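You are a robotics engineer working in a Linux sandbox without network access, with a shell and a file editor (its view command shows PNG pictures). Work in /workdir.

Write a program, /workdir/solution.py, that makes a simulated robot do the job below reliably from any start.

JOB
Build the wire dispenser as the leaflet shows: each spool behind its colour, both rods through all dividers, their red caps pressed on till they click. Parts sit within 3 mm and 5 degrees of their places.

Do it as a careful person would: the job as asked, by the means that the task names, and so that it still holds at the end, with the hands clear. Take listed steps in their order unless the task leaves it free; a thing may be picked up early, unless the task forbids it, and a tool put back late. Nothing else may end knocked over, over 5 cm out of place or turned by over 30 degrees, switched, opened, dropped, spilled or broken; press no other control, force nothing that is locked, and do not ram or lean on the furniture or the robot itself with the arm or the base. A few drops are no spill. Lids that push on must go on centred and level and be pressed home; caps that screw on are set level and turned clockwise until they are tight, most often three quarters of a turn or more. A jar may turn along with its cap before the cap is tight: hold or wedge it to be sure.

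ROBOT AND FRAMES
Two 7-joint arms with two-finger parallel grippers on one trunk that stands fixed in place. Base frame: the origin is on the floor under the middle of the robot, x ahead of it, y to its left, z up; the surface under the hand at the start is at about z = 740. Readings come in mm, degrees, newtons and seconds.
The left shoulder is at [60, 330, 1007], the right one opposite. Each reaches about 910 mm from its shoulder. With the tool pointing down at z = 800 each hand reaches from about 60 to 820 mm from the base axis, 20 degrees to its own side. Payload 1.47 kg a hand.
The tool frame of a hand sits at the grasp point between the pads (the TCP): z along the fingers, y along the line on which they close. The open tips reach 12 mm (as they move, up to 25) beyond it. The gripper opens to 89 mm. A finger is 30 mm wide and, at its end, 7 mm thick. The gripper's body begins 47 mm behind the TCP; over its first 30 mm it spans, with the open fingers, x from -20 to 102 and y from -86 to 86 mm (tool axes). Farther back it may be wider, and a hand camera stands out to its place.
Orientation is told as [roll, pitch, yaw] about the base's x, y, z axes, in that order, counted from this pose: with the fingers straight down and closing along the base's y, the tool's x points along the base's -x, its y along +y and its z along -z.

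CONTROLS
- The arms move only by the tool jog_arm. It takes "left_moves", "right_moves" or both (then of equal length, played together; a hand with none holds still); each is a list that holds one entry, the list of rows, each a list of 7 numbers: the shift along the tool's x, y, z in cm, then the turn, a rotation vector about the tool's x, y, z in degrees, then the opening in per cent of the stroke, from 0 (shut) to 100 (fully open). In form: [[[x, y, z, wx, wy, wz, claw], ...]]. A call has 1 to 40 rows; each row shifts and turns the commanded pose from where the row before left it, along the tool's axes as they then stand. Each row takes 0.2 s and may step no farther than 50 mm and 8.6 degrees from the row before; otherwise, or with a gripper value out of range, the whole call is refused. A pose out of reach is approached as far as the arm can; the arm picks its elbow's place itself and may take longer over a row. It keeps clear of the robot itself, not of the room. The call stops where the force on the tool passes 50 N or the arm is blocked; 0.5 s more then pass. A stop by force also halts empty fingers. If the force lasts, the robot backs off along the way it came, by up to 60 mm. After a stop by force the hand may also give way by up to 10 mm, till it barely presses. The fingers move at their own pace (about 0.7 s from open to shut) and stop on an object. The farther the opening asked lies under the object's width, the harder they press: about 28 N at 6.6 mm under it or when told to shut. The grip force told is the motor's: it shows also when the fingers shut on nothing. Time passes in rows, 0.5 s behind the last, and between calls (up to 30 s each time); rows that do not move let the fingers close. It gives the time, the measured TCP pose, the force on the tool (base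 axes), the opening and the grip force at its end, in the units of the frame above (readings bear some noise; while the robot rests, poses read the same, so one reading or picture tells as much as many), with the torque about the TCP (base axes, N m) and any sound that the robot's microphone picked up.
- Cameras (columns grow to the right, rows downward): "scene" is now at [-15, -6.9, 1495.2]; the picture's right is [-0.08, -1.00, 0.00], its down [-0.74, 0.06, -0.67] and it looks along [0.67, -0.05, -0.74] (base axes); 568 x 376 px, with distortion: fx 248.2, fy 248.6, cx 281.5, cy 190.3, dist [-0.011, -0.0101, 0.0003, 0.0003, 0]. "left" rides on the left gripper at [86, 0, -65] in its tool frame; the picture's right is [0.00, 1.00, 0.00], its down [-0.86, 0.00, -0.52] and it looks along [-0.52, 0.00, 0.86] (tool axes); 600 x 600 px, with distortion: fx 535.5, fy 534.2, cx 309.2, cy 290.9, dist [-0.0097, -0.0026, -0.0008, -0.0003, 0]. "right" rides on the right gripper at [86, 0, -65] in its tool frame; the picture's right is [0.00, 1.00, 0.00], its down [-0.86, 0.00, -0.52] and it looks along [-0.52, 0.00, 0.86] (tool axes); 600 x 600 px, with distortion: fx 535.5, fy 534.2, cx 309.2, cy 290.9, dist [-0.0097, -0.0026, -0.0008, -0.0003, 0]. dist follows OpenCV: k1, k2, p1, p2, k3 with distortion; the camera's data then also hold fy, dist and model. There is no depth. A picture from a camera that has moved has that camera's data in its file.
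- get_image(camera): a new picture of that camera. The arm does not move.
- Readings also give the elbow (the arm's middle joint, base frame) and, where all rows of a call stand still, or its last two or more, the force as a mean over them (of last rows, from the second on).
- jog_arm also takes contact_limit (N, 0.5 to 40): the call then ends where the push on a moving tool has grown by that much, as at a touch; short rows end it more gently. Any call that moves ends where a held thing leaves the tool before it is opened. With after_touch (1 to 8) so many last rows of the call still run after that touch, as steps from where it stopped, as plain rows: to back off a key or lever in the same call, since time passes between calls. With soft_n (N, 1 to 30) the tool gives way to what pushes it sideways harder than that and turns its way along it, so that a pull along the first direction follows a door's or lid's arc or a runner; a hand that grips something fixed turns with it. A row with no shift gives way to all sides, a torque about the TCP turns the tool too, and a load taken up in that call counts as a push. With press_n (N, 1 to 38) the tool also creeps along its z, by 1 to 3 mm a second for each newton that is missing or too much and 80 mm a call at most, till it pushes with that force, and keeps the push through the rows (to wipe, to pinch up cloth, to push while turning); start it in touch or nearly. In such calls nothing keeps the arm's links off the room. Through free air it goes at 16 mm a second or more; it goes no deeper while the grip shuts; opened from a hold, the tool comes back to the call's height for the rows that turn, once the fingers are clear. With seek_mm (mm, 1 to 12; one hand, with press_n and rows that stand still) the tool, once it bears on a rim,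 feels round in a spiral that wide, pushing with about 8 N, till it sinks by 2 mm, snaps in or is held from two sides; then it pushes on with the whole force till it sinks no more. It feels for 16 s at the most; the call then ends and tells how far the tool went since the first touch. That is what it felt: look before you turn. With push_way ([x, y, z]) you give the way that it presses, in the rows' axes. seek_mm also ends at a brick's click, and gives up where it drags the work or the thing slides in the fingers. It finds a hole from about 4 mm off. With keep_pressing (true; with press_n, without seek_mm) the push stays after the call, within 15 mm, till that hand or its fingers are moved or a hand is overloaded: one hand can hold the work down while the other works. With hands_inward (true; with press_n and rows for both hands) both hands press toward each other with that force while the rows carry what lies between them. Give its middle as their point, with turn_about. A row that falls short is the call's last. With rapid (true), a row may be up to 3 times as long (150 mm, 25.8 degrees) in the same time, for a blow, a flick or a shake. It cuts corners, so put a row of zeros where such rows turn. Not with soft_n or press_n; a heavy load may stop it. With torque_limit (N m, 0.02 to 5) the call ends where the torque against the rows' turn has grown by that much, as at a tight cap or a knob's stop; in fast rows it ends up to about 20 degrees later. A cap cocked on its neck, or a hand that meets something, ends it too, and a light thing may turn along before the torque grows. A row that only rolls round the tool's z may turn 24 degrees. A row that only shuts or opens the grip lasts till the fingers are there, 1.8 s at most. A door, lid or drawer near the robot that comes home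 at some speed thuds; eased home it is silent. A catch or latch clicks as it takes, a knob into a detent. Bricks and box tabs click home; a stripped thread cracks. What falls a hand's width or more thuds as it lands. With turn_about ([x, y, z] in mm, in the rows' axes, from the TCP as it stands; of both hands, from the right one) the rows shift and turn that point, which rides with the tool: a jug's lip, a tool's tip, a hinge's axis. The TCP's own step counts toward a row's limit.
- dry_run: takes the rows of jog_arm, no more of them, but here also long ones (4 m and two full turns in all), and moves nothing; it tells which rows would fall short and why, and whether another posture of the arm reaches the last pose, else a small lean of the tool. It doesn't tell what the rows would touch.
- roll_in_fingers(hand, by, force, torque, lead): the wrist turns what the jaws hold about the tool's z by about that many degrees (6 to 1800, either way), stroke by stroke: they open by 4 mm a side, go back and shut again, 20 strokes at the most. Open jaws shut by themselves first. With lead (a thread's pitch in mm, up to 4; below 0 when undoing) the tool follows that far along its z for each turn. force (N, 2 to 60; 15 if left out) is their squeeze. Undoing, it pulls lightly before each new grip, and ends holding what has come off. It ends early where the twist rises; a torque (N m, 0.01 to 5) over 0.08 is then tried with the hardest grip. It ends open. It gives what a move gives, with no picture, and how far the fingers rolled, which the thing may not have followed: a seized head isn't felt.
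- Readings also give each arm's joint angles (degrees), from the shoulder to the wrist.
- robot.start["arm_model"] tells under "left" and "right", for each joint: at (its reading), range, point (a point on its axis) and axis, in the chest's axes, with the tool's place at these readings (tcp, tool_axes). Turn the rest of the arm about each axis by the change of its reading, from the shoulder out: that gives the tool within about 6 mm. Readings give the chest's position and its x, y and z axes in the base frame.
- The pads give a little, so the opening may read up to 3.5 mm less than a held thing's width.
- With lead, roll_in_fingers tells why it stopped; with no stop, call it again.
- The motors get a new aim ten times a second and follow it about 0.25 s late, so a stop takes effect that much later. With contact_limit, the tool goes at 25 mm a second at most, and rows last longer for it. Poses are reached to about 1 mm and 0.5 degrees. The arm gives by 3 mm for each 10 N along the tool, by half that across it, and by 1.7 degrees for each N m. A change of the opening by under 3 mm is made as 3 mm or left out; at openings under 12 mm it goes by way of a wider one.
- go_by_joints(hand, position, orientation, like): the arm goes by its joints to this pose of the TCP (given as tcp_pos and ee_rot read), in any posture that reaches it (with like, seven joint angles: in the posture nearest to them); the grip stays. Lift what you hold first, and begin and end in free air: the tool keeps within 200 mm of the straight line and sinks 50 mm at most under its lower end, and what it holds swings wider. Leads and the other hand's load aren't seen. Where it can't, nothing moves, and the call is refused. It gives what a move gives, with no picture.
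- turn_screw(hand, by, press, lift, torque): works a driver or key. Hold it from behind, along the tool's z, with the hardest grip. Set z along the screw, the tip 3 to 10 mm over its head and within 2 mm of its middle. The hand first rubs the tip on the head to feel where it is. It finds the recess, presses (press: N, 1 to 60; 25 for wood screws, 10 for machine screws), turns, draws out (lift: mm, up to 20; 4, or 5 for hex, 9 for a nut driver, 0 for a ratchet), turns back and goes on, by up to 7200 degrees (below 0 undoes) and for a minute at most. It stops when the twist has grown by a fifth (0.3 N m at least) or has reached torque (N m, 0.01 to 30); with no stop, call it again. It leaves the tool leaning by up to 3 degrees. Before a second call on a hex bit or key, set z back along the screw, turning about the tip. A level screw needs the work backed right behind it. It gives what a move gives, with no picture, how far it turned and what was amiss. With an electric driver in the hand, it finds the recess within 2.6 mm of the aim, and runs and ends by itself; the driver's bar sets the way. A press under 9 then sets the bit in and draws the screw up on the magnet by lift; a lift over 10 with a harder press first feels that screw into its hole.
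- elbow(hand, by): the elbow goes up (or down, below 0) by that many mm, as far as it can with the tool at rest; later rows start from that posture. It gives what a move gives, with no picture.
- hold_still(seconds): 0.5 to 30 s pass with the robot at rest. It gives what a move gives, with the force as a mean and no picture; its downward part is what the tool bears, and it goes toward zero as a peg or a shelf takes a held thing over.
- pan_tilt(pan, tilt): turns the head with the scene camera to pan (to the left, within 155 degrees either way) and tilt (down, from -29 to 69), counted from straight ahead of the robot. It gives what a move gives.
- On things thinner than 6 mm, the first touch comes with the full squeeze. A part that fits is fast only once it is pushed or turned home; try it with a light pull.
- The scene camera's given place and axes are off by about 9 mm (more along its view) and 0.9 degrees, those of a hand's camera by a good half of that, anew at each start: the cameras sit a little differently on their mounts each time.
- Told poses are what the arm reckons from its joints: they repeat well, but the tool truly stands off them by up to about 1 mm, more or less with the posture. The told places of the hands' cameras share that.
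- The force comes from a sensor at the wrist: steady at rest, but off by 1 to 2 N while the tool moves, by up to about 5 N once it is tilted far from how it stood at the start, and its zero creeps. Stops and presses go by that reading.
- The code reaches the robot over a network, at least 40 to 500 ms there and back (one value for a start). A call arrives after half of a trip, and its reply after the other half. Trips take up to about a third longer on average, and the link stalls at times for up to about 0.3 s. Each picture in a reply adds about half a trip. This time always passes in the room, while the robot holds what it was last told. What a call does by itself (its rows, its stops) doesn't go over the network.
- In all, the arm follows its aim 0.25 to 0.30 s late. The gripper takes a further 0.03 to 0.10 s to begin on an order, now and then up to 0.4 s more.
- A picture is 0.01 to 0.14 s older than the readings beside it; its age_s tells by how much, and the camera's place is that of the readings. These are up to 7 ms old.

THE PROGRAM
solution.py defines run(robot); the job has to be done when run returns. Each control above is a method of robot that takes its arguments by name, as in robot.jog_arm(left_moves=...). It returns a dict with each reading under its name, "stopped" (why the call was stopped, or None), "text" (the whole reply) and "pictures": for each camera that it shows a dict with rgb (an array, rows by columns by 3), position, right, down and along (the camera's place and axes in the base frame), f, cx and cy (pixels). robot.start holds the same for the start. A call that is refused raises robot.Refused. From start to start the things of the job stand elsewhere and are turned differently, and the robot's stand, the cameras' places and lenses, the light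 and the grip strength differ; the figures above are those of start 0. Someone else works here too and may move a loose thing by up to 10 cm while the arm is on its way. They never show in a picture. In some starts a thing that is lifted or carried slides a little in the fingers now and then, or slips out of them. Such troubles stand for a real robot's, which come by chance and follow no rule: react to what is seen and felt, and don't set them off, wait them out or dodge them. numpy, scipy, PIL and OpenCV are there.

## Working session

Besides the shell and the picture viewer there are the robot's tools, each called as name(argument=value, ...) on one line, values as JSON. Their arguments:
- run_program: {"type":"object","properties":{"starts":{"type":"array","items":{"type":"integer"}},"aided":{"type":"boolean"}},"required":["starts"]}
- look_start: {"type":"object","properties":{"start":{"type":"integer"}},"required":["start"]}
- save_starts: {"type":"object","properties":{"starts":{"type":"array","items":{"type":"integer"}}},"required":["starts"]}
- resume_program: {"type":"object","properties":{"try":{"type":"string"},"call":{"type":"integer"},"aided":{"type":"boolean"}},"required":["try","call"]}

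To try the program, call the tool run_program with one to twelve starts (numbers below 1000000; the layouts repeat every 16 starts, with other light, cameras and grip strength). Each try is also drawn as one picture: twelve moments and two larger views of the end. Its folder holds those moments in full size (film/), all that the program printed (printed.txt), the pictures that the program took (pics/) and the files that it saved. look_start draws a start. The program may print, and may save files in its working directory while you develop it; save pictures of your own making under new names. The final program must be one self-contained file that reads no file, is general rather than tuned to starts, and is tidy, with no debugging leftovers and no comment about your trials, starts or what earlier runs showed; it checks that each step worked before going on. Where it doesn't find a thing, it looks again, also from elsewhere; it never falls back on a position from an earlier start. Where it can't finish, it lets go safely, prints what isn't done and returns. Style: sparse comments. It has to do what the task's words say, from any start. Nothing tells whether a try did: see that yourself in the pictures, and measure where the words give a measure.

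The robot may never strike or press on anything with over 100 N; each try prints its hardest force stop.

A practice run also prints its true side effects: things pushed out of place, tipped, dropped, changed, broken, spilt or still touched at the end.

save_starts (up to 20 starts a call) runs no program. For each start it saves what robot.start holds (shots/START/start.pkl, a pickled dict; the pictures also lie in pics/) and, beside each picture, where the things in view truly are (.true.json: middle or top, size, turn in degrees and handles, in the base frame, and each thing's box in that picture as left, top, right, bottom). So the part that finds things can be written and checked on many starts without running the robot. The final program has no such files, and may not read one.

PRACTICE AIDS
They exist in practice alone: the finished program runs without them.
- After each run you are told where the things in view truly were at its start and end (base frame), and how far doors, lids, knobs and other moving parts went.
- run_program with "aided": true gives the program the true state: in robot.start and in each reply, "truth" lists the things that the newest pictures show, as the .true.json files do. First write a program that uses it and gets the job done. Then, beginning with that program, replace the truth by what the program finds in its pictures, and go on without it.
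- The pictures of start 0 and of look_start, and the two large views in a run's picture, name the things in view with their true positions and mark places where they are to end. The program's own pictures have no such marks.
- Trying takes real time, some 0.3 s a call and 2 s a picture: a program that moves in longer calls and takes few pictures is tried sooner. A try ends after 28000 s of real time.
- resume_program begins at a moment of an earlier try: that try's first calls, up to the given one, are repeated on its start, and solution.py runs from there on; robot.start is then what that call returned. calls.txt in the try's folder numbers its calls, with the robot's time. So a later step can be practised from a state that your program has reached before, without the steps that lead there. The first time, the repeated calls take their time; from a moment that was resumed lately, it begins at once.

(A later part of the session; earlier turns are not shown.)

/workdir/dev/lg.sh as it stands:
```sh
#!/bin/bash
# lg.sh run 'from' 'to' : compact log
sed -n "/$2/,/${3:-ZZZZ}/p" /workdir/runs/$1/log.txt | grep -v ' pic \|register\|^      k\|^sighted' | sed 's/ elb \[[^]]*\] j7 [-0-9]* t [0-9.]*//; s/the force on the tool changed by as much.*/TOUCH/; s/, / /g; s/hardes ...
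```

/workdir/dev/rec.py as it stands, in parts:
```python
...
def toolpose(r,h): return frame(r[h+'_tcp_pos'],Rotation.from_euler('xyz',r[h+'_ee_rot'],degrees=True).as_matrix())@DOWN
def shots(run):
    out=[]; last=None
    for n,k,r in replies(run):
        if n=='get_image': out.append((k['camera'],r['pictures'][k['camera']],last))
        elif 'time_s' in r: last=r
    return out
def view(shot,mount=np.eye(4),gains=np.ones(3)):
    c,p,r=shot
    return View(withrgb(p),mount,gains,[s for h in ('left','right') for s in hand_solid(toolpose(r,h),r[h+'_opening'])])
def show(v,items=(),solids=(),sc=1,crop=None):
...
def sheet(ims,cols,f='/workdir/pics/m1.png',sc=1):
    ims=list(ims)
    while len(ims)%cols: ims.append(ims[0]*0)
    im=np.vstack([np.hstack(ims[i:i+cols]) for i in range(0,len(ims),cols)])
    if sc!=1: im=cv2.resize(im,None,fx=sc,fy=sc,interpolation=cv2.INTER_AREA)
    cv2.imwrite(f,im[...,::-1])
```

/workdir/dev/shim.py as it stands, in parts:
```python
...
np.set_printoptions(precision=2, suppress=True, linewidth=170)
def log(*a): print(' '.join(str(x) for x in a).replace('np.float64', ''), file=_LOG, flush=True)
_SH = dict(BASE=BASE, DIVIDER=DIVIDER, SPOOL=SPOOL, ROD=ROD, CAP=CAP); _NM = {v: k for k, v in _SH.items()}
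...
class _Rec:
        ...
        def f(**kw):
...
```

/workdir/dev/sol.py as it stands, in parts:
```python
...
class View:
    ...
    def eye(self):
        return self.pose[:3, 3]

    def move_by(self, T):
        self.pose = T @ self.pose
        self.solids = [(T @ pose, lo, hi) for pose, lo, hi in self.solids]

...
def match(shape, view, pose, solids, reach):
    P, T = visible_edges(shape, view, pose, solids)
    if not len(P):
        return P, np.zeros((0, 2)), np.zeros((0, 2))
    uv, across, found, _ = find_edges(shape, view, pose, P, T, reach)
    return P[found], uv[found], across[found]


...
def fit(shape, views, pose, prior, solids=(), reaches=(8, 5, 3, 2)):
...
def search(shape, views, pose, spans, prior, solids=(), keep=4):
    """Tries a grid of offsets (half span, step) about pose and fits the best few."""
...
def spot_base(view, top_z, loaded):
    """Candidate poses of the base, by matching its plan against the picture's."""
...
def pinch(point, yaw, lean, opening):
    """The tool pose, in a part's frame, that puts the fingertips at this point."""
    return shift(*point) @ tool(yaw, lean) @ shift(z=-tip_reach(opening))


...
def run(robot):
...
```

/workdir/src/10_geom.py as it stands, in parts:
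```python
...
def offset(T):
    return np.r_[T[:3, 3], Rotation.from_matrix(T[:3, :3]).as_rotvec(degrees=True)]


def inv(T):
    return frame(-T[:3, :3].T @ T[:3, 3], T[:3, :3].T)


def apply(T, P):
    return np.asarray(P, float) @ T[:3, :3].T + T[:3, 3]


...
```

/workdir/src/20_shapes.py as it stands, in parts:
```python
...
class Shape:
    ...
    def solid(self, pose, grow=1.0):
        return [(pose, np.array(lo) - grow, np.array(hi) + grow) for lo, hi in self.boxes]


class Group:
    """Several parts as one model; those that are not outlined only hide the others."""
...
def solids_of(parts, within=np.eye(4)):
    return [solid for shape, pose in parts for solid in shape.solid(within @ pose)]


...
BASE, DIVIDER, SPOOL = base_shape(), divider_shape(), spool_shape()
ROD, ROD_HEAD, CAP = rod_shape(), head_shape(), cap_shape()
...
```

View /workdir/pics/m1.png

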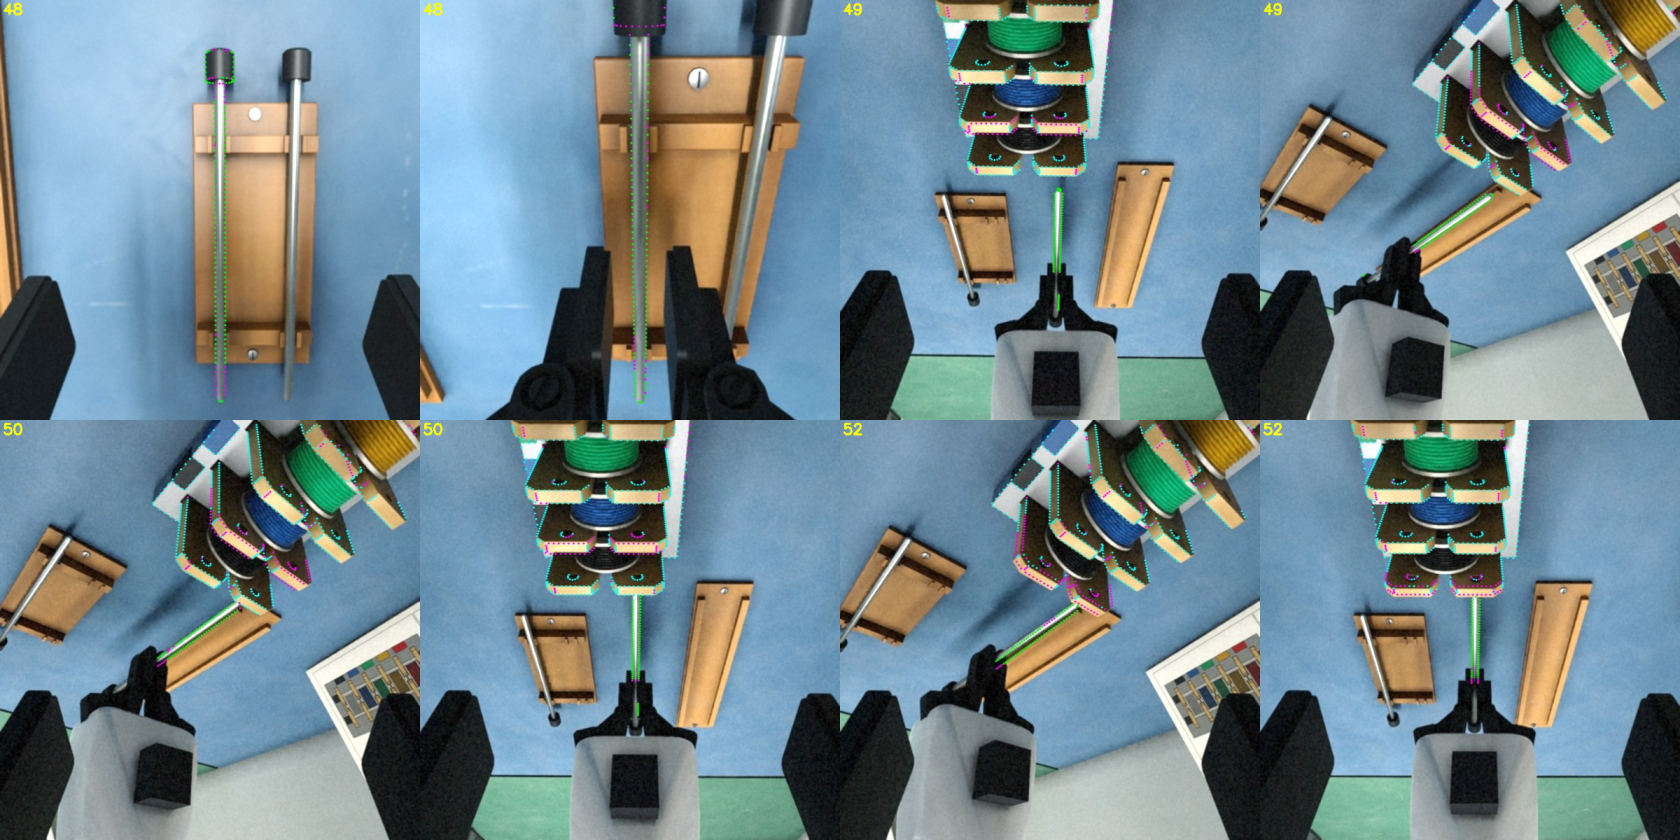

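```bash
cd /workdir && cat dev/rec.py dev/cal.py; grep -c . runs/012_start20/log.txt; grep 'mount\|base found' runs/012_start20/log.txt; grep -h 'mount' runs/012_start*/log.txt | cut -c1-150
```

```text
import pickle, glob, json, cv2, numpy as np
import sol
from sol import *
np.set_printoptions(precision=2, suppress=True, linewidth=170)
def replies(run):
    out=[]; f=open(f'/workdir/runs/{run}/replies.pkl','rb')
    while True:
        try: out.append(pickle.load(f))
        except EOFError: break
    files=[x for x in sorted(glob.glob(f'/workdir/runs/{run}/pics/*.png'), key=lambda s:int(s.split('/')[-1].split('_')[0])) if '/000_' not in x]
    pics=[r for n,k,r in out if n=='get_image']
    for r,fn in zip(pics, files[len(files)-len(pics):]):
        for p in r['pictures'].values(): p['file']=fn
    return out
def withrgb(p):
    p=dict(p); p['rgb']=cv2.imread(p['file'])[...,::-1].copy(); return p
def toolpose(r,h): return frame(r[h+'_tcp_pos'],Rotation.from_euler('xyz',r[h+'_ee_rot'],degrees=True).as_matrix())@DOWN
def shots(run):
    out=[]; last=None
    for n,k,r in replies(run):
        if n=='get_image': out.append((k['camera'],r['pictures'][k['camera']],last))
        elif 'time_s' in r: last=r
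    return out
def view(shot,mount=np.eye(4),gains=np.ones(3)):
    c,p,r=shot
    return View(withrgb(p),mount,gains,[s for h in ('left','right') for s in hand_solid(toolpose(r,h),r[h+'_opening'])])
def show(v,items=(),solids=(),sc=1,crop=None):
    im=(np.clip(v.rgb/np.percentile(v.rgb,99.5),0,1)**0.75*255).astype(np.uint8)
    im=cv2.resize(im,None,fx=sc,fy=sc,interpolation=cv2.INTER_CUBIC)
    for shape,pose in items:
        P,T=visible_edges(shape,v,pose,solids)
        if not len(P): continue
        _,_,found,at=find_edges(shape,v,pose,P,T,3)
        for q,ok in zip(v.project(apply(pose,P)),found&(abs(at)<1.3)):
            x,y=np.round((q+.5)*sc-.5).astype(int); im[y:y+2,x:x+2]=(0,255,0) if ok else (255,0,255)
    if crop is not None:
        c=(v.project(crop[0])*sc).astype(int); h=crop[1]; im=cv2.copyMakeBorder(im,h,h,h,h,0); c=np.clip(c,0,600*sc); im=im[c[1]:c[1]+2*h,c[0]:c[0]+2*h]
    return im
def sheet(ims,cols,f='/workdir/pics/m1.png',sc=1):
    ims=list(ims)
    while len(ims)%cols: ims.append(ims[0]*0)
    im=np.vstack([np.hstack(ims[i:i+cols]) for i in range(0,len(ims),cols)])
    if sc!=1: im=cv2.resize(im,None,fx=sc,fy=sc,interpolation=cv2.INTER_AREA)
    cv2.imwrite(f,im[...,::-1])
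from rec import *
import os
def cal(run):
    fn=f'/workdir/dev/cal_{run}.pkl'
    if os.path.exists(fn): return pickle.load(open(fn,'rb'))
    S=shots(run); M={}; G={}; B={}
    for c,ids in (('left',range(2,9)),('right',range(11,17))):
        V=[view(S[i]) for i in ids]
        ps=[base_in(v,762) for v in V]
        ok=[i for i,p in enumerate(ps) if p is not None]
        m,b=calibrate([V[i] for i in ok],[ps[i] for i in ok]); M[c]=m; G[c]=white_gains(V[1],b); B[c]=b
    pickle.dump((M,G,B),open(fn,'wb')); return M,G,B
def cview(run,i):
    M,G,B=cal(run); S=shots(run); return view(S[i],M[S[i][0]],G[S[i][0]])
167
base found [587.92  34.25 762.     0.     0.     0.1 ]
base found [587.38  35.62 762.     0.     0.     0.21]
base found [587.57  35.55 762.     0.     0.     0.2 ]
base found [587.2   35.47 762.     0.     0.     0.2 ]
mount right 6 [-7.05  8.33  2.94 -0.14  0.23 -0.21] base [588.43 -70.18 761.36   0.     0.     0.06] [1.01 0.98 1.01]
mount left 6 [ 3.67  5.11 -8.66 -0.29 -0.07 -0.13] base [588.08 -69.37 761.48   0.     0.    -0.01] [1.03 0.97 0.99]
mount right 6 [-1.94  3.65 -1.89  0.46 -0.26 -0.25] base [587.15 -69.39 760.95   0.     0.     0.15] [1.06 0.98 0.96]
mount left 6 [ 4.05  1.99 -2.03  0.43 -0.11 -0.02] base [586.67 -69.5  761.48   0.     0.     0.14] [1.02 0.99 0.99]
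mount right 6 [ 3.99 -0.16  3.01 -0.01  0.03  0.11] base [587.71 -69.66 761.     0.     0.    -0.03] [1.01 0.99 1.  ]
mount left 6 [ 2.07  1.45 -2.28 -0.35 -0.28  0.12] base [588.19 -70.34 761.58   0.     0.    -0.08] [1.06 0.98 0.96]
mount right 6 [ 4.32  3.48  4.18  0.05  0.4  -0.53] base [637.3  -18.38 761.59   0.     0.     0.21] [1.04 0.99 0.97]
mount left 6 [-1.23  2.7  -8.55  0.32  0.05  0.07] base [637.73 -19.6  761.37   0.     0.    -0.06] [1.05 0.99 0.97]
mount right 6 [ 2.55 -5.05  0.73  0.18 -0.42 -0.03] base [588.34  30.06 761.14   0.     0.     0.08] [1.06 0.98 0.97]
mount left 6 [ 3.48 -3.4  -3.33  0.84 -0.01  0.05] base [588.43  30.85 761.92   0.     0.    -0.08] [1.08 0.99 0.94]
mount right 5 [ 2.06  9.08 -9.53  0.09  0.33 -0.16] base [587.86  29.91 761.03   0.     0.     0.31] [1.06 0.99 0.96]
mount left 6 [-2.88 -2.39 -1.23 -0.59 -0.11  0.23] base [589.13  30.75 761.59   0.     0.    -0.21] [1.05 0.98 0.97]
mount right 6 [ 0.    1.08 -7.46  0.04 -0.04 -0.12] base [587.54 -19.8  761.47   0.     0.     0.13] [1.13 1.   0.89]
mount left 4 [-4.05 -1.43  9.5   0.24  0.08 -0.13] base [586.77 -20.44 762.88   0.     0.    -0.34] [1.1  0.99 0.92]
mount right 6 [ 0.11 -0.62 -2.95 -0.17 -0.27 -0.28] base [587.17 -70.36 760.96   0.     0.     0.11] [1.06 1.   0.95]
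mount left 6 [ 3.8  -1.44 -1.56 -0.11 -0.1  -0.07] base [588.14 -69.61 762.61   0.     0.    -0.49] [1.1  0.99 0.92]
mount right 6 [ 4.52  4.3   1.54 -0.09 -0.18 -0.01] base [587.4  -70.02 761.5    0.     0.     0.12] [1.07 0.98 0.96]
mount left 6 [-0.46 -2.17 -4.18  0.39 -0.09  0.33] base [587.93 -69.7  761.62   0.     0.     0.02] [1.04 0.99 0.97]
mount right 6 [-0.17  3.39  0.31  0.09 -0.18  0.23] base [587.45 -70.16 759.92   0.     0.    -0.02] [1.08 0.99 0.94]
mount left 6 [-1.37  3.3   0.36 -0.09  0.31 -0.35] base [588.31 -70.2  761.28   0.     0.    -0.26] [1.09 0.98 0.94]
mount right 6 [ 3.83 -2.98  2.78  0.28 -0.3  -0.06] base [ 588.05 -120.3   761.41    0.      0.      0.01] [0.98 0.99 1.03]
mount left 6 [-0.18  0.96  9.45  0.16  0.93  0.01] base [ 587.81 -120.1   761.08    0.      0.     -0.  ] [0.98 0.99 1.03]
```

```bash
cd /workdir/dev && cat > t20.py <<'E'
from rec import *
S=shots('012_start20'); print(len(S),[s[0][0] for s in S])
ims=[]
for i in range(0,14):
    v=view(S[i]); c=spot_base(v,762,False)
    fits=[fit(Group([(BASE,np.eye(4))],(BASE,)),[v],p,(10,10,10,.5,.5,4),(),(10,6,3,2)) for p in c]
    print(i,S[i][0],[(offset(p).round(1).tolist(),round(s,2)) for p,s in fits][:2])
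    if i<8: ims.append(show(v,[(BASE,max(fits,key=lambda f:f[1])[0])] if fits else []))
sheet(ims,4,sc=0.65)
E
python3 t20.py | sed 's/np.float64//g'
```

```text
28 ['l', 'r', 'r', 'r', 'r', 'r', 'r', 'l', 'r', 'r', 'r', 'r', 'r', 'r', 'l', 'r', 'r', 'r', 'r', 'r', 'r', 'l', 'r', 'r', 'r', 'r', 'r', 'r']
0 left [([587.9, 34.3, 764.0, 0.2, 0.1, 0.1], (1.0)), ([587.9, 34.3, 764.0, 0.2, 0.1, 0.1], (1.0))]
1 right [([586.5, 36.8, 758.0, -0.7, -0.1, 0.1], (0.32))]
2 right [([598.0, 28.8, 774.3, -0.2, -0.3, 0.3], (0.97)), ([598.0, 28.7, 774.3, -0.2, -0.3, 0.3], (0.98))]
3 right [([591.5, 34.4, 776.9, 0.1, -0.4, 0.2], (0.98)), ([591.5, 34.3, 776.5, 0.1, -0.1, 0.1], (0.93))]
4 right [([592.7, 34.7, 776.1, -0.5, -0.3, 0.4], (0.98)), ([592.7, 34.7, 776.1, -0.5, -0.3, 0.4], (0.98))]
5 right []
6 right []
7 left [([587.4, 35.6, 762.6, 0.2, 0.0, 0.2], (1.0)), ([587.4, 35.6, 762.6, 0.2, 0.0, 0.2], (1.0))]
8 right [([586.5, 36.4, 758.0, -0.5, -0.1, 0.1], (0.3)), ([589.4, 21.2, 764.2, 0.6, -0.0, -2.1], (0.19))]
9 right [([597.7, 28.8, 774.4, -0.3, -0.3, 0.3], (0.96)), ([597.9, 28.7, 774.5, -0.2, -0.3, 0.3], (0.98))]
10 right [([591.7, 34.4, 776.9, 0.1, -0.4, 0.2], (0.98)), ([591.7, 34.3, 776.8, 0.1, -0.3, 0.2], (0.99))]
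11 right [([590.4, 30.3, 770.4, -0.7, -0.3, 0.5], (0.42)), ([592.7, 34.9, 776.2, -0.5, -0.3, 0.4], (0.97))]
12 right []
13 right []
```

View /workdir/pics/m1.png

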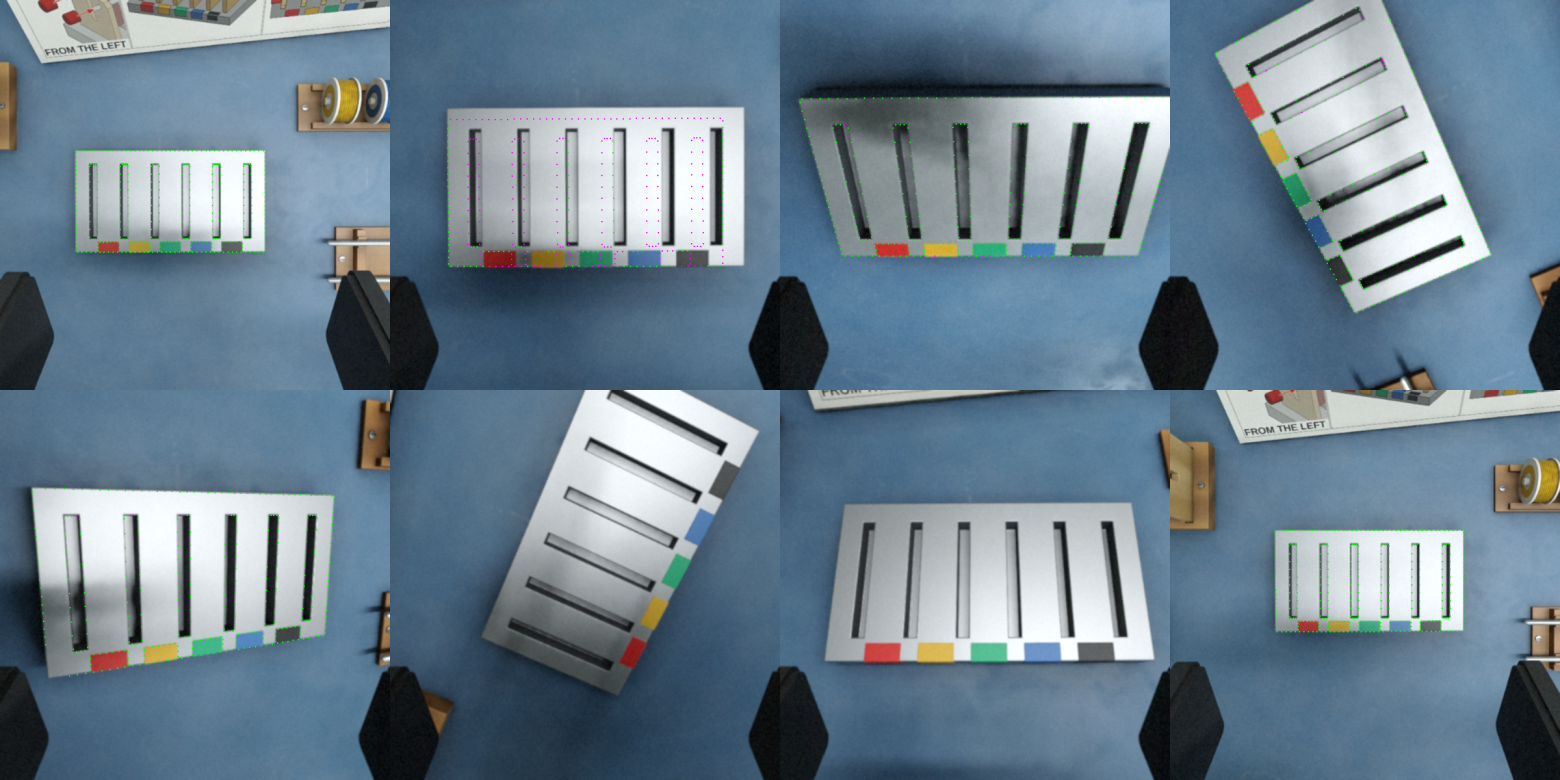

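```bash
cd /workdir && grep -n -A12 '!! a part' runs/012_start22/log.txt | grep 'pic\|!!' | head; cd dev; cat > t21.py <<'E'
from rec import *
import sys
S=shots(sys.argv[1]); sheet([show(view(S[int(i)-1])) for i in sys.argv[2:]],3,sc=0.8)
E
```

```text
150:  !! a part slipped out of the left hand [695.  275.7 937.4]
154-  #118 pic 25 left
156-  #120 pic 26 left
158-  #122 pic 27 left
162-  #126 pic 28 left
183:  !! a part slipped out of the left hand [693.4 275.8 937.5]
187-  #143 pic 32 left
189-  #145 pic 33 left
191-  #147 pic 34 left
195-  #151 pic 35 left
```

```bash
cd /workdir/dev; python3 t21.py 012_start22 25 26 27 32 33 34
```

```text
(no output)
```

View /workdir/pics/m1.png

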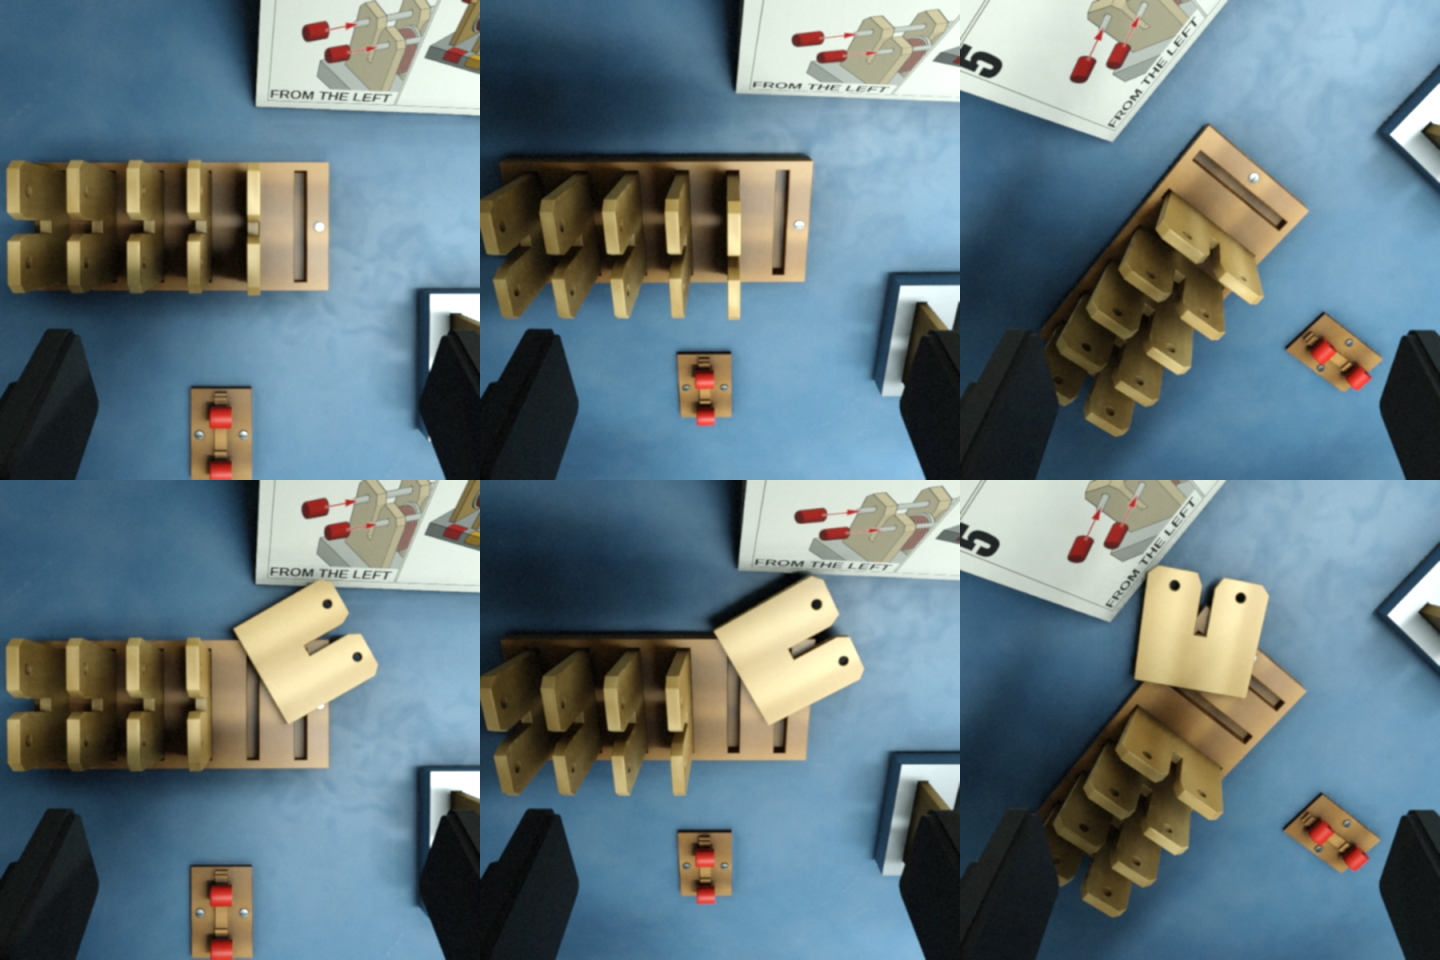

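```bash
cd /workdir/dev && cat > hr.py <<'E'
from rec import *
import re,sys
SH=dict(BASE=BASE,DIVIDER=DIVIDER,SPOOL=SPOOL,ROD=ROD,CAP=CAP)
def state(run,call):
    k=max(m for m in (int(f.split('_')[-1][:-4]) for f in glob.glob(f'/workdir/runs/{run}/state_*.pkl')) if m<=call)
    return pickle.load(open(f'/workdir/runs/{run}/state_{k}.pkl','rb'))
def events(run,word):
    pics=[];step=None
    for l in open(f'/workdir/runs/{run}/log.txt'):
        m=re.match(r'  #(\d+) pic (\d+)',l)
        if m: pics.append(int(m[2])-1); call=int(m[1])
        if l.startswith('=='): step=l[3:].split(' call')[0]
        if l.strip().startswith(word): yield step,call,list(pics),l.strip()
def sview(S,i,st):
    a=st['arms'][S[i][0]=='right']; return view(S[i],a['mount'],a['gains'])
def reg(v,st,solids=()):
    parts=[(BASE,np.eye(4))]+[(SH[s],p) for s,p in st['placed'].values()]
    pose,share=search(Group(parts,(BASE,DIVIDER)),[v],st['job']['base'],[(4,1.3),(4,1.3),(0,1),(0,1),(0,1),(1,1)],(3,3,.7,.15,.15,1),solids,1)
    v.move_by(inv(pose)); return pose,parts
E
cat > t22.py <<'E'
from hr import *
def job(run):
    out=[];S=shots(run); held=None; n=0; last=None
    for step,call,pics,l in events(run,'held'):
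        if 'rod' not in step or 'cap' in step: continue
        if step!=last: held=inv(pinch((0,70,-7),90,0,6)); n=0
        last=step; n+=1
        if n>4: continue
        st=state(run,call); V=[sview(S,i,st) for i in pics[-2:]]; tp=toolpose(S[pics[-1]][2],'right')
        for v in V: base,parts=reg(v,st,ROD.solid(tp@held,4))
        guess=inv(base)@tp@held
        pose,share=search(ROD,V,guess,[(1,1),(4,2),(7,1),(2,.5),(0,1),(0,1)],(2,4,4,3,.01,.7),solids_of(parts),2)
        h=inv(tp)@base@pose
        tip=apply(pinch((0,70,-7),90,0,6)@h,[(0,70,0),(0,197,0)])
        out.append(f"{run[9:]} {step[4:9]} {n} grip {tip[0].round(1)} tip {tip[1].round(1)} {share:.2f} | old {l[5:].split(']')[0]}")
        if n==1: held=h
    return out
if __name__=='__main__':
    from multiprocessing import Pool
    for o in Pool(6).map(job,[f'012_start{n}' for n in (16,17,19,21,23,24,26,27)]): print('\n'.join(o))
E
nproc; time python3 t22.py
```

```text
2
16 rear  1 grip [ 0.6 69.8  1.2] tip [  0.7 196.8   1.1] 0.91 | old [ 0.45  0.65  2.03  0.01  0.   -0.36
16 rear  2 grip [ 0.3 68.   4.6] tip [  0.7 195.    4.2] 0.91 | old [-0.54  0.87 -2.29  0.94  0.   -0.13
16 rear  3 grip [ 0.7 71.1  0.9] tip [  0.9 198.1   1.4] 0.74 | old [ 0.69  0.74  1.83  0.18 -0.    0.09
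16 rear  4 grip [ 0.1 71.1  0.8] tip [  0.6 198.1   0.5] 0.85 | old [-0.9  -2.58 -0.71 -1.17 -0.   -0.14
16 front 1 grip [-1.3 71.4  6.4] tip [ -2.  198.4   6.8] 0.72 | old [-0.97  2.4   6.49  0.14 -0.01  0.51
16 front 2 grip [ 0.5 73.4  2.7] tip [  0.5 200.4   2.4] 0.89 | old [ 1.19  2.   -2.29 -0.45  0.   -0.41
17 rear  1 grip [ 0.  69.4  5.4] tip [  0.2 196.4   5.2] 0.93 | old [ 0.92 -0.84  1.45  0.87 -0.01  0.38
17 rear  2 grip [-0.2 67.4  1.6] tip [  0.1 194.4   1. ] 0.96 | old [-1.63 -1.93  3.24 -1.07 -0.   -0.59
17 rear  3 grip [ 0.9 68.3  0.9] tip [  0.6 195.3   0.5] 0.92 | old [ 1.44  4.49  0.28 -0.17  0.    0.21
17 rear  4 grip [-0.2 66.8  2.9] tip [  0.  193.8   0.5] 0.91 | old [-1.58  0.    1.93 -0.65  0.   -0.24
17 front 1 grip [-1.4 72.3  7.7] tip [ -2.5 199.3   7.6] 0.76 | old [-1.15  2.61  8.97  0.12 -0.01  0.49
17 front 2 grip [-0.1 73.   5.4] tip [ -0.2 200.    4.8] 0.77 | old [ 1.1   0.87 -2.63 -0.12 -0.   -0.36
19 rear  1 grip [-0.4 71.6 -0.1] tip [  0.7 198.6  -0.1] 0.86 | old [-1.04  4.08  0.29  0.22  0.   -0.35
19 rear  2 grip [ 0.1 67.4 -1.9] tip [  0.7 194.4  -2.1] 0.88 | old [ 0.78 -0.84 -1.37  0.05 -0.    0.2 
19 front 1 grip [ 0.5 65.8  0.5] tip [  0.9 192.8  -0.1] 0.87 | old [ 0.63 -3.79  1.73 -0.51 -0.   -0.04
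19 front 2 grip [ 0.  65.3  0.3] tip [  0.5 192.3  -0.2] 0.89 | old [-0.78 -0.22 -0.25  0.07  0.   -0.11
21 rear  1 grip [ 0.4 67.6 -0.6] tip [  0.4 194.6  -1.9] 0.87 | old [ 0.47 -2.    1.71 -0.86  0.    0.07
21 rear  2 grip [ 0.1 67.9 -0.1] tip [  0.4 194.8  -2.6] 0.93 | old [-0.24  0.19  1.09 -0.49 -0.   -0.08
21 rear  3 grip [ 0.6 70.   1.9] tip [  0.8 197.    1.6] 0.95 | old [ 0.27  2.41  1.18  0.9   0.   -0.04
21 front 1 grip [-1.7 73.7  2.2] tip [ -2.5 200.7   2.1] 0.75 | old [ 0.28 -1.01  1.38 -0.77  0.    0.29
21 front 2 grip [-1.6 74.9  2.5] tip [ -3.2 201.9   3.1] 0.65 | old [ 0.07  3.29  1.03 -0.33  0.   -0.12
23 rear  1 grip [-1.4 65.5 -0.9] tip [ -0.9 192.5  -3.4] 0.83 | old [-1.59 -4.36  1.62 -1.5  -0.   -0.25
23 rear  2 grip [-1.4 68.7  1.9] tip [ -1.  195.7   1.5] 0.86 | old [ 0.2   3.13  0.83  1.19 -0.    0.09
23 front 1 grip [-1.  66.4 -0.4] tip [ -1.  193.4   0.1] 0.82 | old [-1.43 -3.01  1.79 -0.35  0.   -0.  
23 front 2 grip [-1.4 65.3 -0.7] tip [ -1.  192.3  -0.6] 0.81 | old [-0.82 -1.94 -0.69 -0.    0.   -0.23
24 rear  1 grip [ 0.6 68.9 -0.7] tip [  1.8 195.9   0.4] 0.93 | old [ 0.07 -0.85  0.88  0.09  0.   -0.56
24 rear  2 grip [-0.2 66.6  0.4] tip [  1.2 193.6   2.2] 0.85 | old [-0.47 -2.18  0.05  0.46  0.   -0.01
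24 rear  3 grip [ 0.2 72.9  3.8] tip [  1.3 199.9   4.9] 0.88 | old [ 0.28  2.22  2.97 -0.21 -0.    0.02
24 rear  4 grip [ 0.4 68.6 -0.7] tip [  1.4 195.6  -0.5] 0.88 | old [ 0.52  4.01  1.94 -0.13 -0.    0.12
26 rear  1 grip [ 0.3 68.   7.1] tip [  1.2 195.    6.8] 0.96 | old [-0.44 -1.46  6.78  0.03  0.01 -0.42
26 rear  2 grip [-0.5 67.4 10.2] tip [  0.9 194.4   9.2] 0.91 | old [-0.99  2.02  3.62 -0.37  0.   -0.19
26 rear  3 grip [ 0.1 70.  10.5] tip [  0.9 197.   11.3] 0.91 | old [ 0.68  0.04  2.34 -0.28 -0.    0.18
26 rear  4 grip [-0.  71.9 13.5] tip [  0.8 198.8  15. ] 0.84 | old [-0.16 -0.8   3.35 -0.54 -0.    0.01
27 rear  1 grip [-0.2 72.9 -0.2] tip [  0.2 199.9   0.1] 0.77 | old [-0.32  4.53 -0.72  0.39 -0.    0.03
27 rear  2 grip [-0.3 70.9 -0.2] tip [ -0.1 197.9  -0.2] 0.85 | old [-0.04 -3.32  0.12 -0.06  0.    0.08
27 rear  3 grip [ 0.1 72.  -0.5] tip [  0.3 199.    0.1] 0.84 | old [ 0.33  1.7  -0.41  0.08  0.   -0.08
27 rear  4 grip [-0.1 70.2  0.7] tip [  0.4 197.2   1.1] 0.84 | old [-0.25 -2.22  0.42  0.19 -0.   -0.05
27 front 1 grip [ 1.7 68.2 -1.8] tip [  1.1 195.2  -0.2] 0.95 | old [ 1.87 -1.69 -0.9   0.16 -0.    0.41
27 front 2 grip [ 0.7 64.9 -1.9] tip [  0.6 191.9   0. ] 0.95 | old [-1.27 -3.28 -1.02  0.33  0.   -0.22
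real	0m16.094s
user	0m27.796s
sys	0m1.173s
```

```bash
cd /workdir/dev && cat > t23.py <<'E'
from hr import *
ims=[]
for run,name,idx in (('012_start16','the front rod',0),('012_start26','the rear rod',0),('012_start21','the front rod',1),('012_start17','the rear rod',0)):
    S=shots(run); ev=[e for e in events(run,'held') if e[0]==name][idx]; step,call,pics,l=ev
    st=state(run,call); V=[sview(S,i,st) for i in pics[-2:]]; tp=toolpose(S[pics[-1]][2],'right'); held=inv(pinch((0,70,-7),90,0,6))
    for v in V: base,parts=reg(v,st,ROD.solid(tp@held,4))
    guess=inv(base)@tp@held
    pose,share=search(ROD,V,guess,[(1,1),(4,2),(7,1),(2,.5),(0,1),(0,1)],(2,4,4,3,.01,.7),solids_of(parts),2)
    for v in V: ims.append(show(v,[(ROD,pose)],solids_of(parts),2,(apply(pose,(0,140,0)),200)))
sheet(ims,4)
E
python3 t23.py
```

```text
(no output)
```

View /workdir/pics/m1.png

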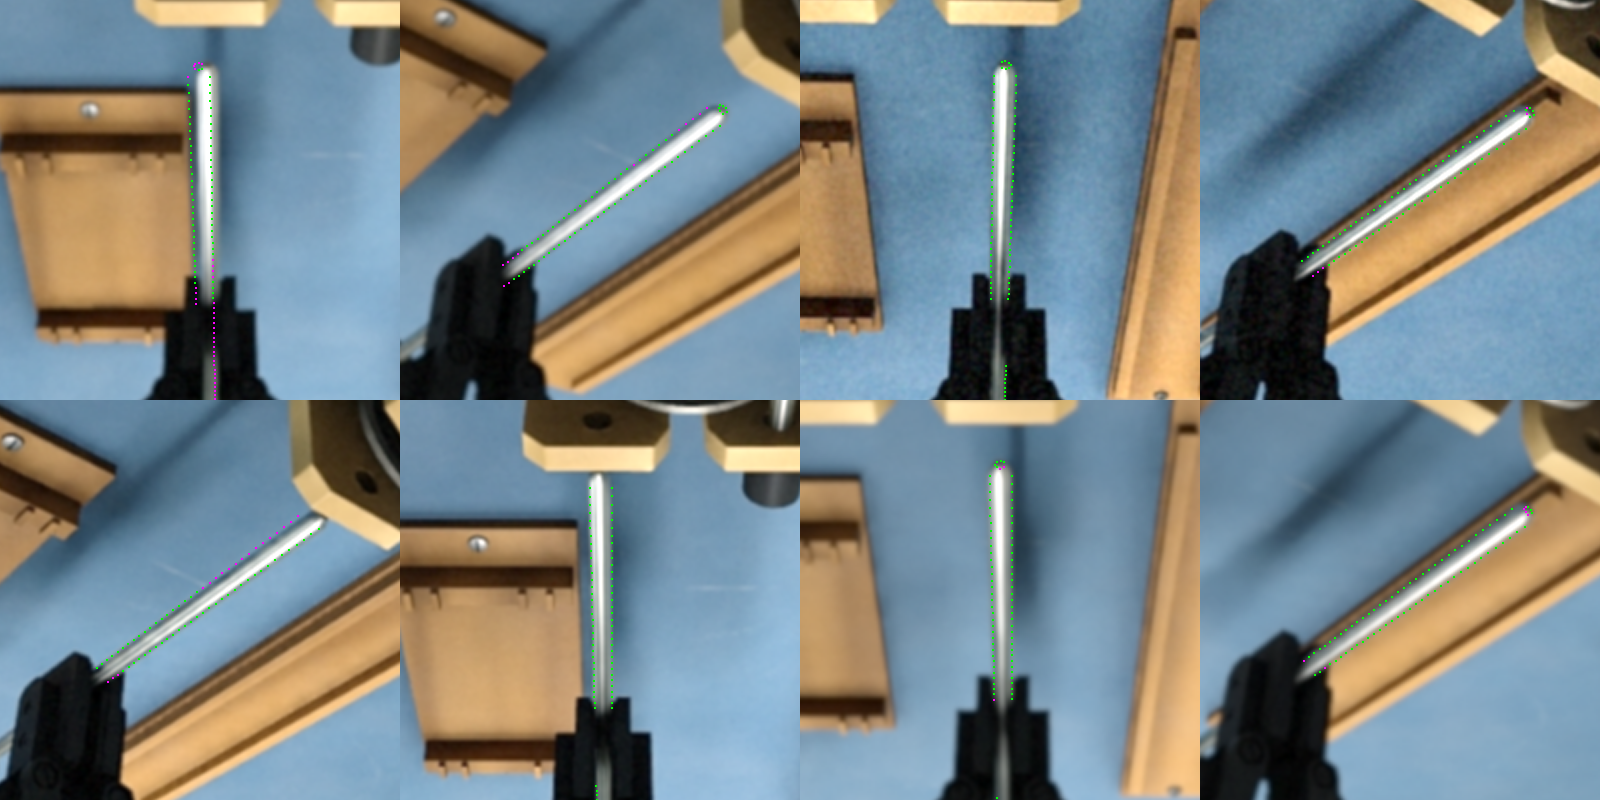

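```bash
cd /workdir && for r in 27 24 16; do echo == $r; W=150 dev/lg.sh 012_start$r '== the rear rod' '== the front rod' | grep -A3 'entry' | grep -v '^--' | head -24; done; echo; for r in 7 22 27; do grep -h 'held' runs/01[02]_start$r/log.txt 2>/dev/null | cut -c9-52 | tr -s ' ' | head -24 | tr '\n' ' '; echo; done
```

```text
== 27
   entry [   0.21 -199.65    0.22]
  #455 r [611.2 -333.6 836.1] [0.1 0.3 90.0] F [0.3 -1.2 -0.6] op 5.6 26.8 stopped in row 9 (right hand): TOUCH
   ended [  -0.22 -190.98    0.44]
  #456 r [611.5 -346.5 835.8] [0.0 -0.2 90.0] F [0.5 0.3 -0.8] op 5.6 27.2 
   entry [  -0.15 -199.83   -0.37]
  #463 r [610.9 -333.4 835.8] [0.1 0.3 90.0] F [0.5 -1.2 -0.7] op 5.6 27.1 stopped in row 11 (right hand): TOUCH
   ended [  -0.49 -189.79   -0.28]
  #464 r [610.8 -346.7 836.2] [0.1 0.3 90.0] F [0.7 0.5 -0.8] op 5.6 26.7 
   entry [   1.06 -199.75    0.55]
  #471 r [612.7 -333.5 835.1] [0.1 0.8 89.9] F [0.9 -1.2 -0.6] op 5.6 27.1 stopped in row 9 (right hand): TOUCH
   ended [   1.16 -191.38    0.07]
  #472 r [611.0 -346.0 835.6] [0.2 0.7 90.0] F [0.7 0.4 -0.8] op 5.6 27.1 
   entry [  -2.22 -199.19   -0.2 ]
  #479 r [609.5 -331.8 837.4] [0.2 -1.3 90.1] F [0.7 -1.1 -1.8] op 5.6 26.8 stopped in row 9 (right hand): TOUCH
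   ended [  -1.93 -190.79   -0.67]
  #480 r [611.2 -344.4 838.7] [0.2 -1.3 90.1] F [0.5 0.4 -0.8] op 5.6 26.7 
   entry [   0.   -200.47    1.47]
  #487 r [610.8 -333.1 840.4] [0.1 -1.3 90.1] F [0.9 -1.6 -0.6] op 5.6 26.9 stopped in row 9 (right hand): TOUCH
   ended [  -0.02 -191.87    1.87]
  #488 r [610.6 -344.8 838.5] [0.2 -1.3 90.1] F [0.6 0.5 -0.6] op 5.6 27.0 
   entry [   0.15 -199.8    -1.3 ]
  #495 r [610.5 -326.6 837.1] [0.1 -1.4 90.2] F [0.4 0.2 -1.6] op 5.6 26.3 
  #496 r [610.5 -297.9 838.0] [0.1 -1.4 90.2] F [0.0 -1.7 -1.1] op 5.6 26.7 stopped in row 14 (right hand): TOUCH
   ended [   0.08 -156.26   -0.62]
== 24
   entry [  -0.12 -200.56    0.31]
  #478 r [610.8 -283.4 835.5] [0.3 0.6 90.0] F [-0.3 -2.0 -0.1] op 5.6 27.2 stopped in row 7 (right hand): TOUCH
   ended [  -0.48 -194.96   -0.29]
  #479 r [610.5 -292.4 836.0] [0.3 0.6 90.1] F [-0.5 -0.2 -0.6] op 5.6 27.2 
   entry [  -0.17 -200.07    0.28]
  #486 r [611.0 -283.5 832.7] [0.3 0.7 90.1] F [-0.7 -2.1 -0.9] op 5.6 27.3 stopped in row 8 (right hand): TOUCH
   ended [  -0.21 -192.7     0.  ]
  #487 r [610.8 -294.3 832.9] [0.3 0.6 90.1] F [-0.5 -0.3 -0.5] op 5.6 26.8 
   entry [   1.56 -199.85   -0.08]
  #494 r [611.7 -284.1 830.9] [0.2 0.1 90.0] F [-0.2 -2.1 -0.4] op 5.6 26.9 stopped in row 10 (right hand): TOUCH
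   ended [   1.08 -189.56   -0.58]
  #495 r [610.1 -298.1 831.1] [0.2 0.1 90.1] F [-0.2 -0.1 -0.8] op 5.6 27.0 
   entry [  -1.43 -199.72   -0.42]
  #502 r [609.0 -284.2 830.0] [0.2 0.1 90.1] F [-0.8 -1.9 -0.4] op 5.6 27.2 stopped in row 11 (right hand): TOUCH
   ended [  -1.8  -187.33   -0.12]
  #503 r [610.3 -300.4 830.4] [0.2 0.1 90.1] F [-0.5 -0.3 -0.5] op 5.6 26.7 
   entry [   0.08 -199.76    1.07]
  #510 r [611.2 -285.3 830.8] [0.4 1.0 90.1] F [-0.7 -0.1 -0.6] op 5.6 26.8 
  #511 r [611.1 -283.5 831.2] [0.4 1.1 90.0] F [-0.2 -1.8 -0.4] op 5.6 26.5 stopped in row 4 (right hand): TOUCH
   ended [  -0.25 -183.06    1.1 ]
   entry [  -0.43 -200.37   -2.17]
  #519 r [610.3 -289.8 828.7] [0.2 1.6 90.1] F [-0.4 -0.5 -0.3] op 5.6 27.0 
  #520 r [610.6 -283.8 829.1] [0.1 1.8 90.1] F [-0.4 -1.5 -0.5] op 5.6 27.1 stopped in row 5 (right hand): TOUCH
   ended [  -0.22 -179.11   -0.57]
== 16
   entry [   0.42 -199.78   -0.37]
  #397 r [612.1 -283.7 835.4] [0.1 0.7 90.4] F [0.2 -2.3 -0.9] op 5.5 27.1 stopped in row 9 (right hand): TOUCH
   ended [   0.33 -190.68   -0.27]
  #398 r [611.8 -296.6 835.2] [0.1 0.7 90.4] F [-0.1 -0.4 -0.9] op 5.5 27.0 
   entry [   0.16 -200.22    0.08]
  #405 r [611.4 -283.9 833.2] [-0.4 0.9 90.4] F [0.0 -2.4 -1.0] op 5.5 27.1 stopped in row 9 (right hand): TOUCH
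   ended [   0.08 -191.15   -0.4 ]
  #406 r [611.3 -296.6 834.0] [-0.4 0.9 90.1] F [0.0 -0.4 -1.2] op 5.5 26.8 
   entry [   0.8  -199.49   -0.13]
  #413 r [613.4 -275.5 835.2] [-0.1 -0.2 90.3] F [-0.4 -0.7 -0.8] op 5.5 26.6 
  #414 r [612.6 -193.2 835.5] [-0.1 -0.2 90.2] F [-0.3 -0.5 -0.6] op 5.5 27.0 
   ended [   0.75 -101.83   -0.18]

[604.5, 91.3, 937.4] [-0.2, 10.1, 179.8] F [ [-0.59 -0.03 -0.18 -0.25 -0.15 -0.06] at [-0 [-0.02 0.23 -0.12 -0.1 0.17 -0.24] at [-0  [693.5, 224.8, 936.9] [-0.2, 9.9, 179.6] F  [-1.03 0.5 -0.67 0.48 -0.13 -0.07] at [-0 [ 0.17 0.5 -0.29 0.14 -0.04 -0.2 ] at [ 0 [ 0.18 -0.01 0.33 0.2 -0.12 -0.37] at [ 0 [-0.16 0.08 -0.03 0.05 -0.02 -0.08] at [ 0 [ 0.44 0.59 0.16 -0.11 -0.12 -0.75] at [  [ 0.07 -0.17 -0.11 -0.03 0. -0.05] at [  [-0.11 0.6 -0.48 -0.24 -0.07 -0.3 ] at [ - [-0.14 0.75 0.06 0.14 0.02 -0.11] at [  
[-0.23 -0.15 -0.89 -0.29 -0.27 -0.48] at [-0 [ 0.04 -0.22 -0.1 -0.08 0.12 -0.05] at [-0  [695.0, 275.7, 937.4] [0.1, 9.9, 180.0] F [  [693.4, 275.8, 937.5] [0.1, 10.0, 179.8] F  [-0.84 -0.06 -1.96 0.17 -0.44 -0.43] at [-0 [-0.21 -0.16 0.14 -0.02 0.13 0.33] at [ 0 [ 0.5 0.12 0.04 -0. -0.29 0.03] at [ 0 [-0.19 0.16 -0.24 0.18 -0.01 -0.14] at [ 0 [ 0.3 0.04 -0.33 -0.04 -0.22 -0.58] at [  [-0.14 -0.02 -0.01 0.04 0.18 -0.01] at [  [ 0.05 0.4 0.03 0.35 -0.28 -0.39] at [  [-0.08 -0.22 0.1 -0.23 -0.13 -0.11] at [  
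[-0.19 -0.19 0.03 -0.18 0.01 0.14] at [ 0 [ 0.69 -0.04 0.16 -0.05 -0.36 0.1 ] at [ 0 [-0.36 -0.1 -0.42 0.56 -0.33 0.02] at [ 0 [-0.03 -0.07 0.04 -0.11 0.01 -0.05] at [ 0 [ 0.2 -0.07 -0.12 0.03 -0.01 0.16] at [-0 [-0.04 0.37 -4.62 0.17 0.05 0.08] at [-0  [693.6, 198.2, 860.4] [-0.1, 9.9, -180.0] F [ 0.46 0.2 0.26 -0.2 -0.21 0.38] at [  [ 0.08 0.05 -0.23 0.04 0.11 -0.2 ] at [  [-0.96 0.02 -0.11 -0.19 0.11 -0.36] at [ - [ 0.1 0.02 -0.11 0.16 -0.1 -0. ] at [ - [-0.75 0.63 -0.78 0.44 0.07 0.23] at [ - [-0.09 0.05 -0.41 0.28 0.1 0.03] at [  [-0.51 -0.25 -1.22 -0.29 -0. 0.45] at [ - [ 0.11 -0.31 -0.13 -0.27 0. 0.25] at [ 0 [-0.82 -0.36 -0.88 -0.33 -0. 0.19] at [ - [ 0.13 0.35 0.12 -0.3 -0. 0.08] at [ 0 [-0.56 -0.41 -0.53 -0.22 -0. -0.03] at [ - [ 0.26 0.33 -0.08 -0.09 -0. 0.27] at [ 0 [-0.36 -0.52 -6.16 -0.11 -0. 0.31] at [  [-0.2 0.22 0.2 -0.17 -0. 0.39] at [  [ 0.33 -0.07 0.07 -0. -0. -0.1 ] at [  [ 0.1 0.01 -0.19 -0.18 -0. 0.12] at [  [-0.11 -0.29 -0.09 0.01 0. 0.03] at [ - 
```

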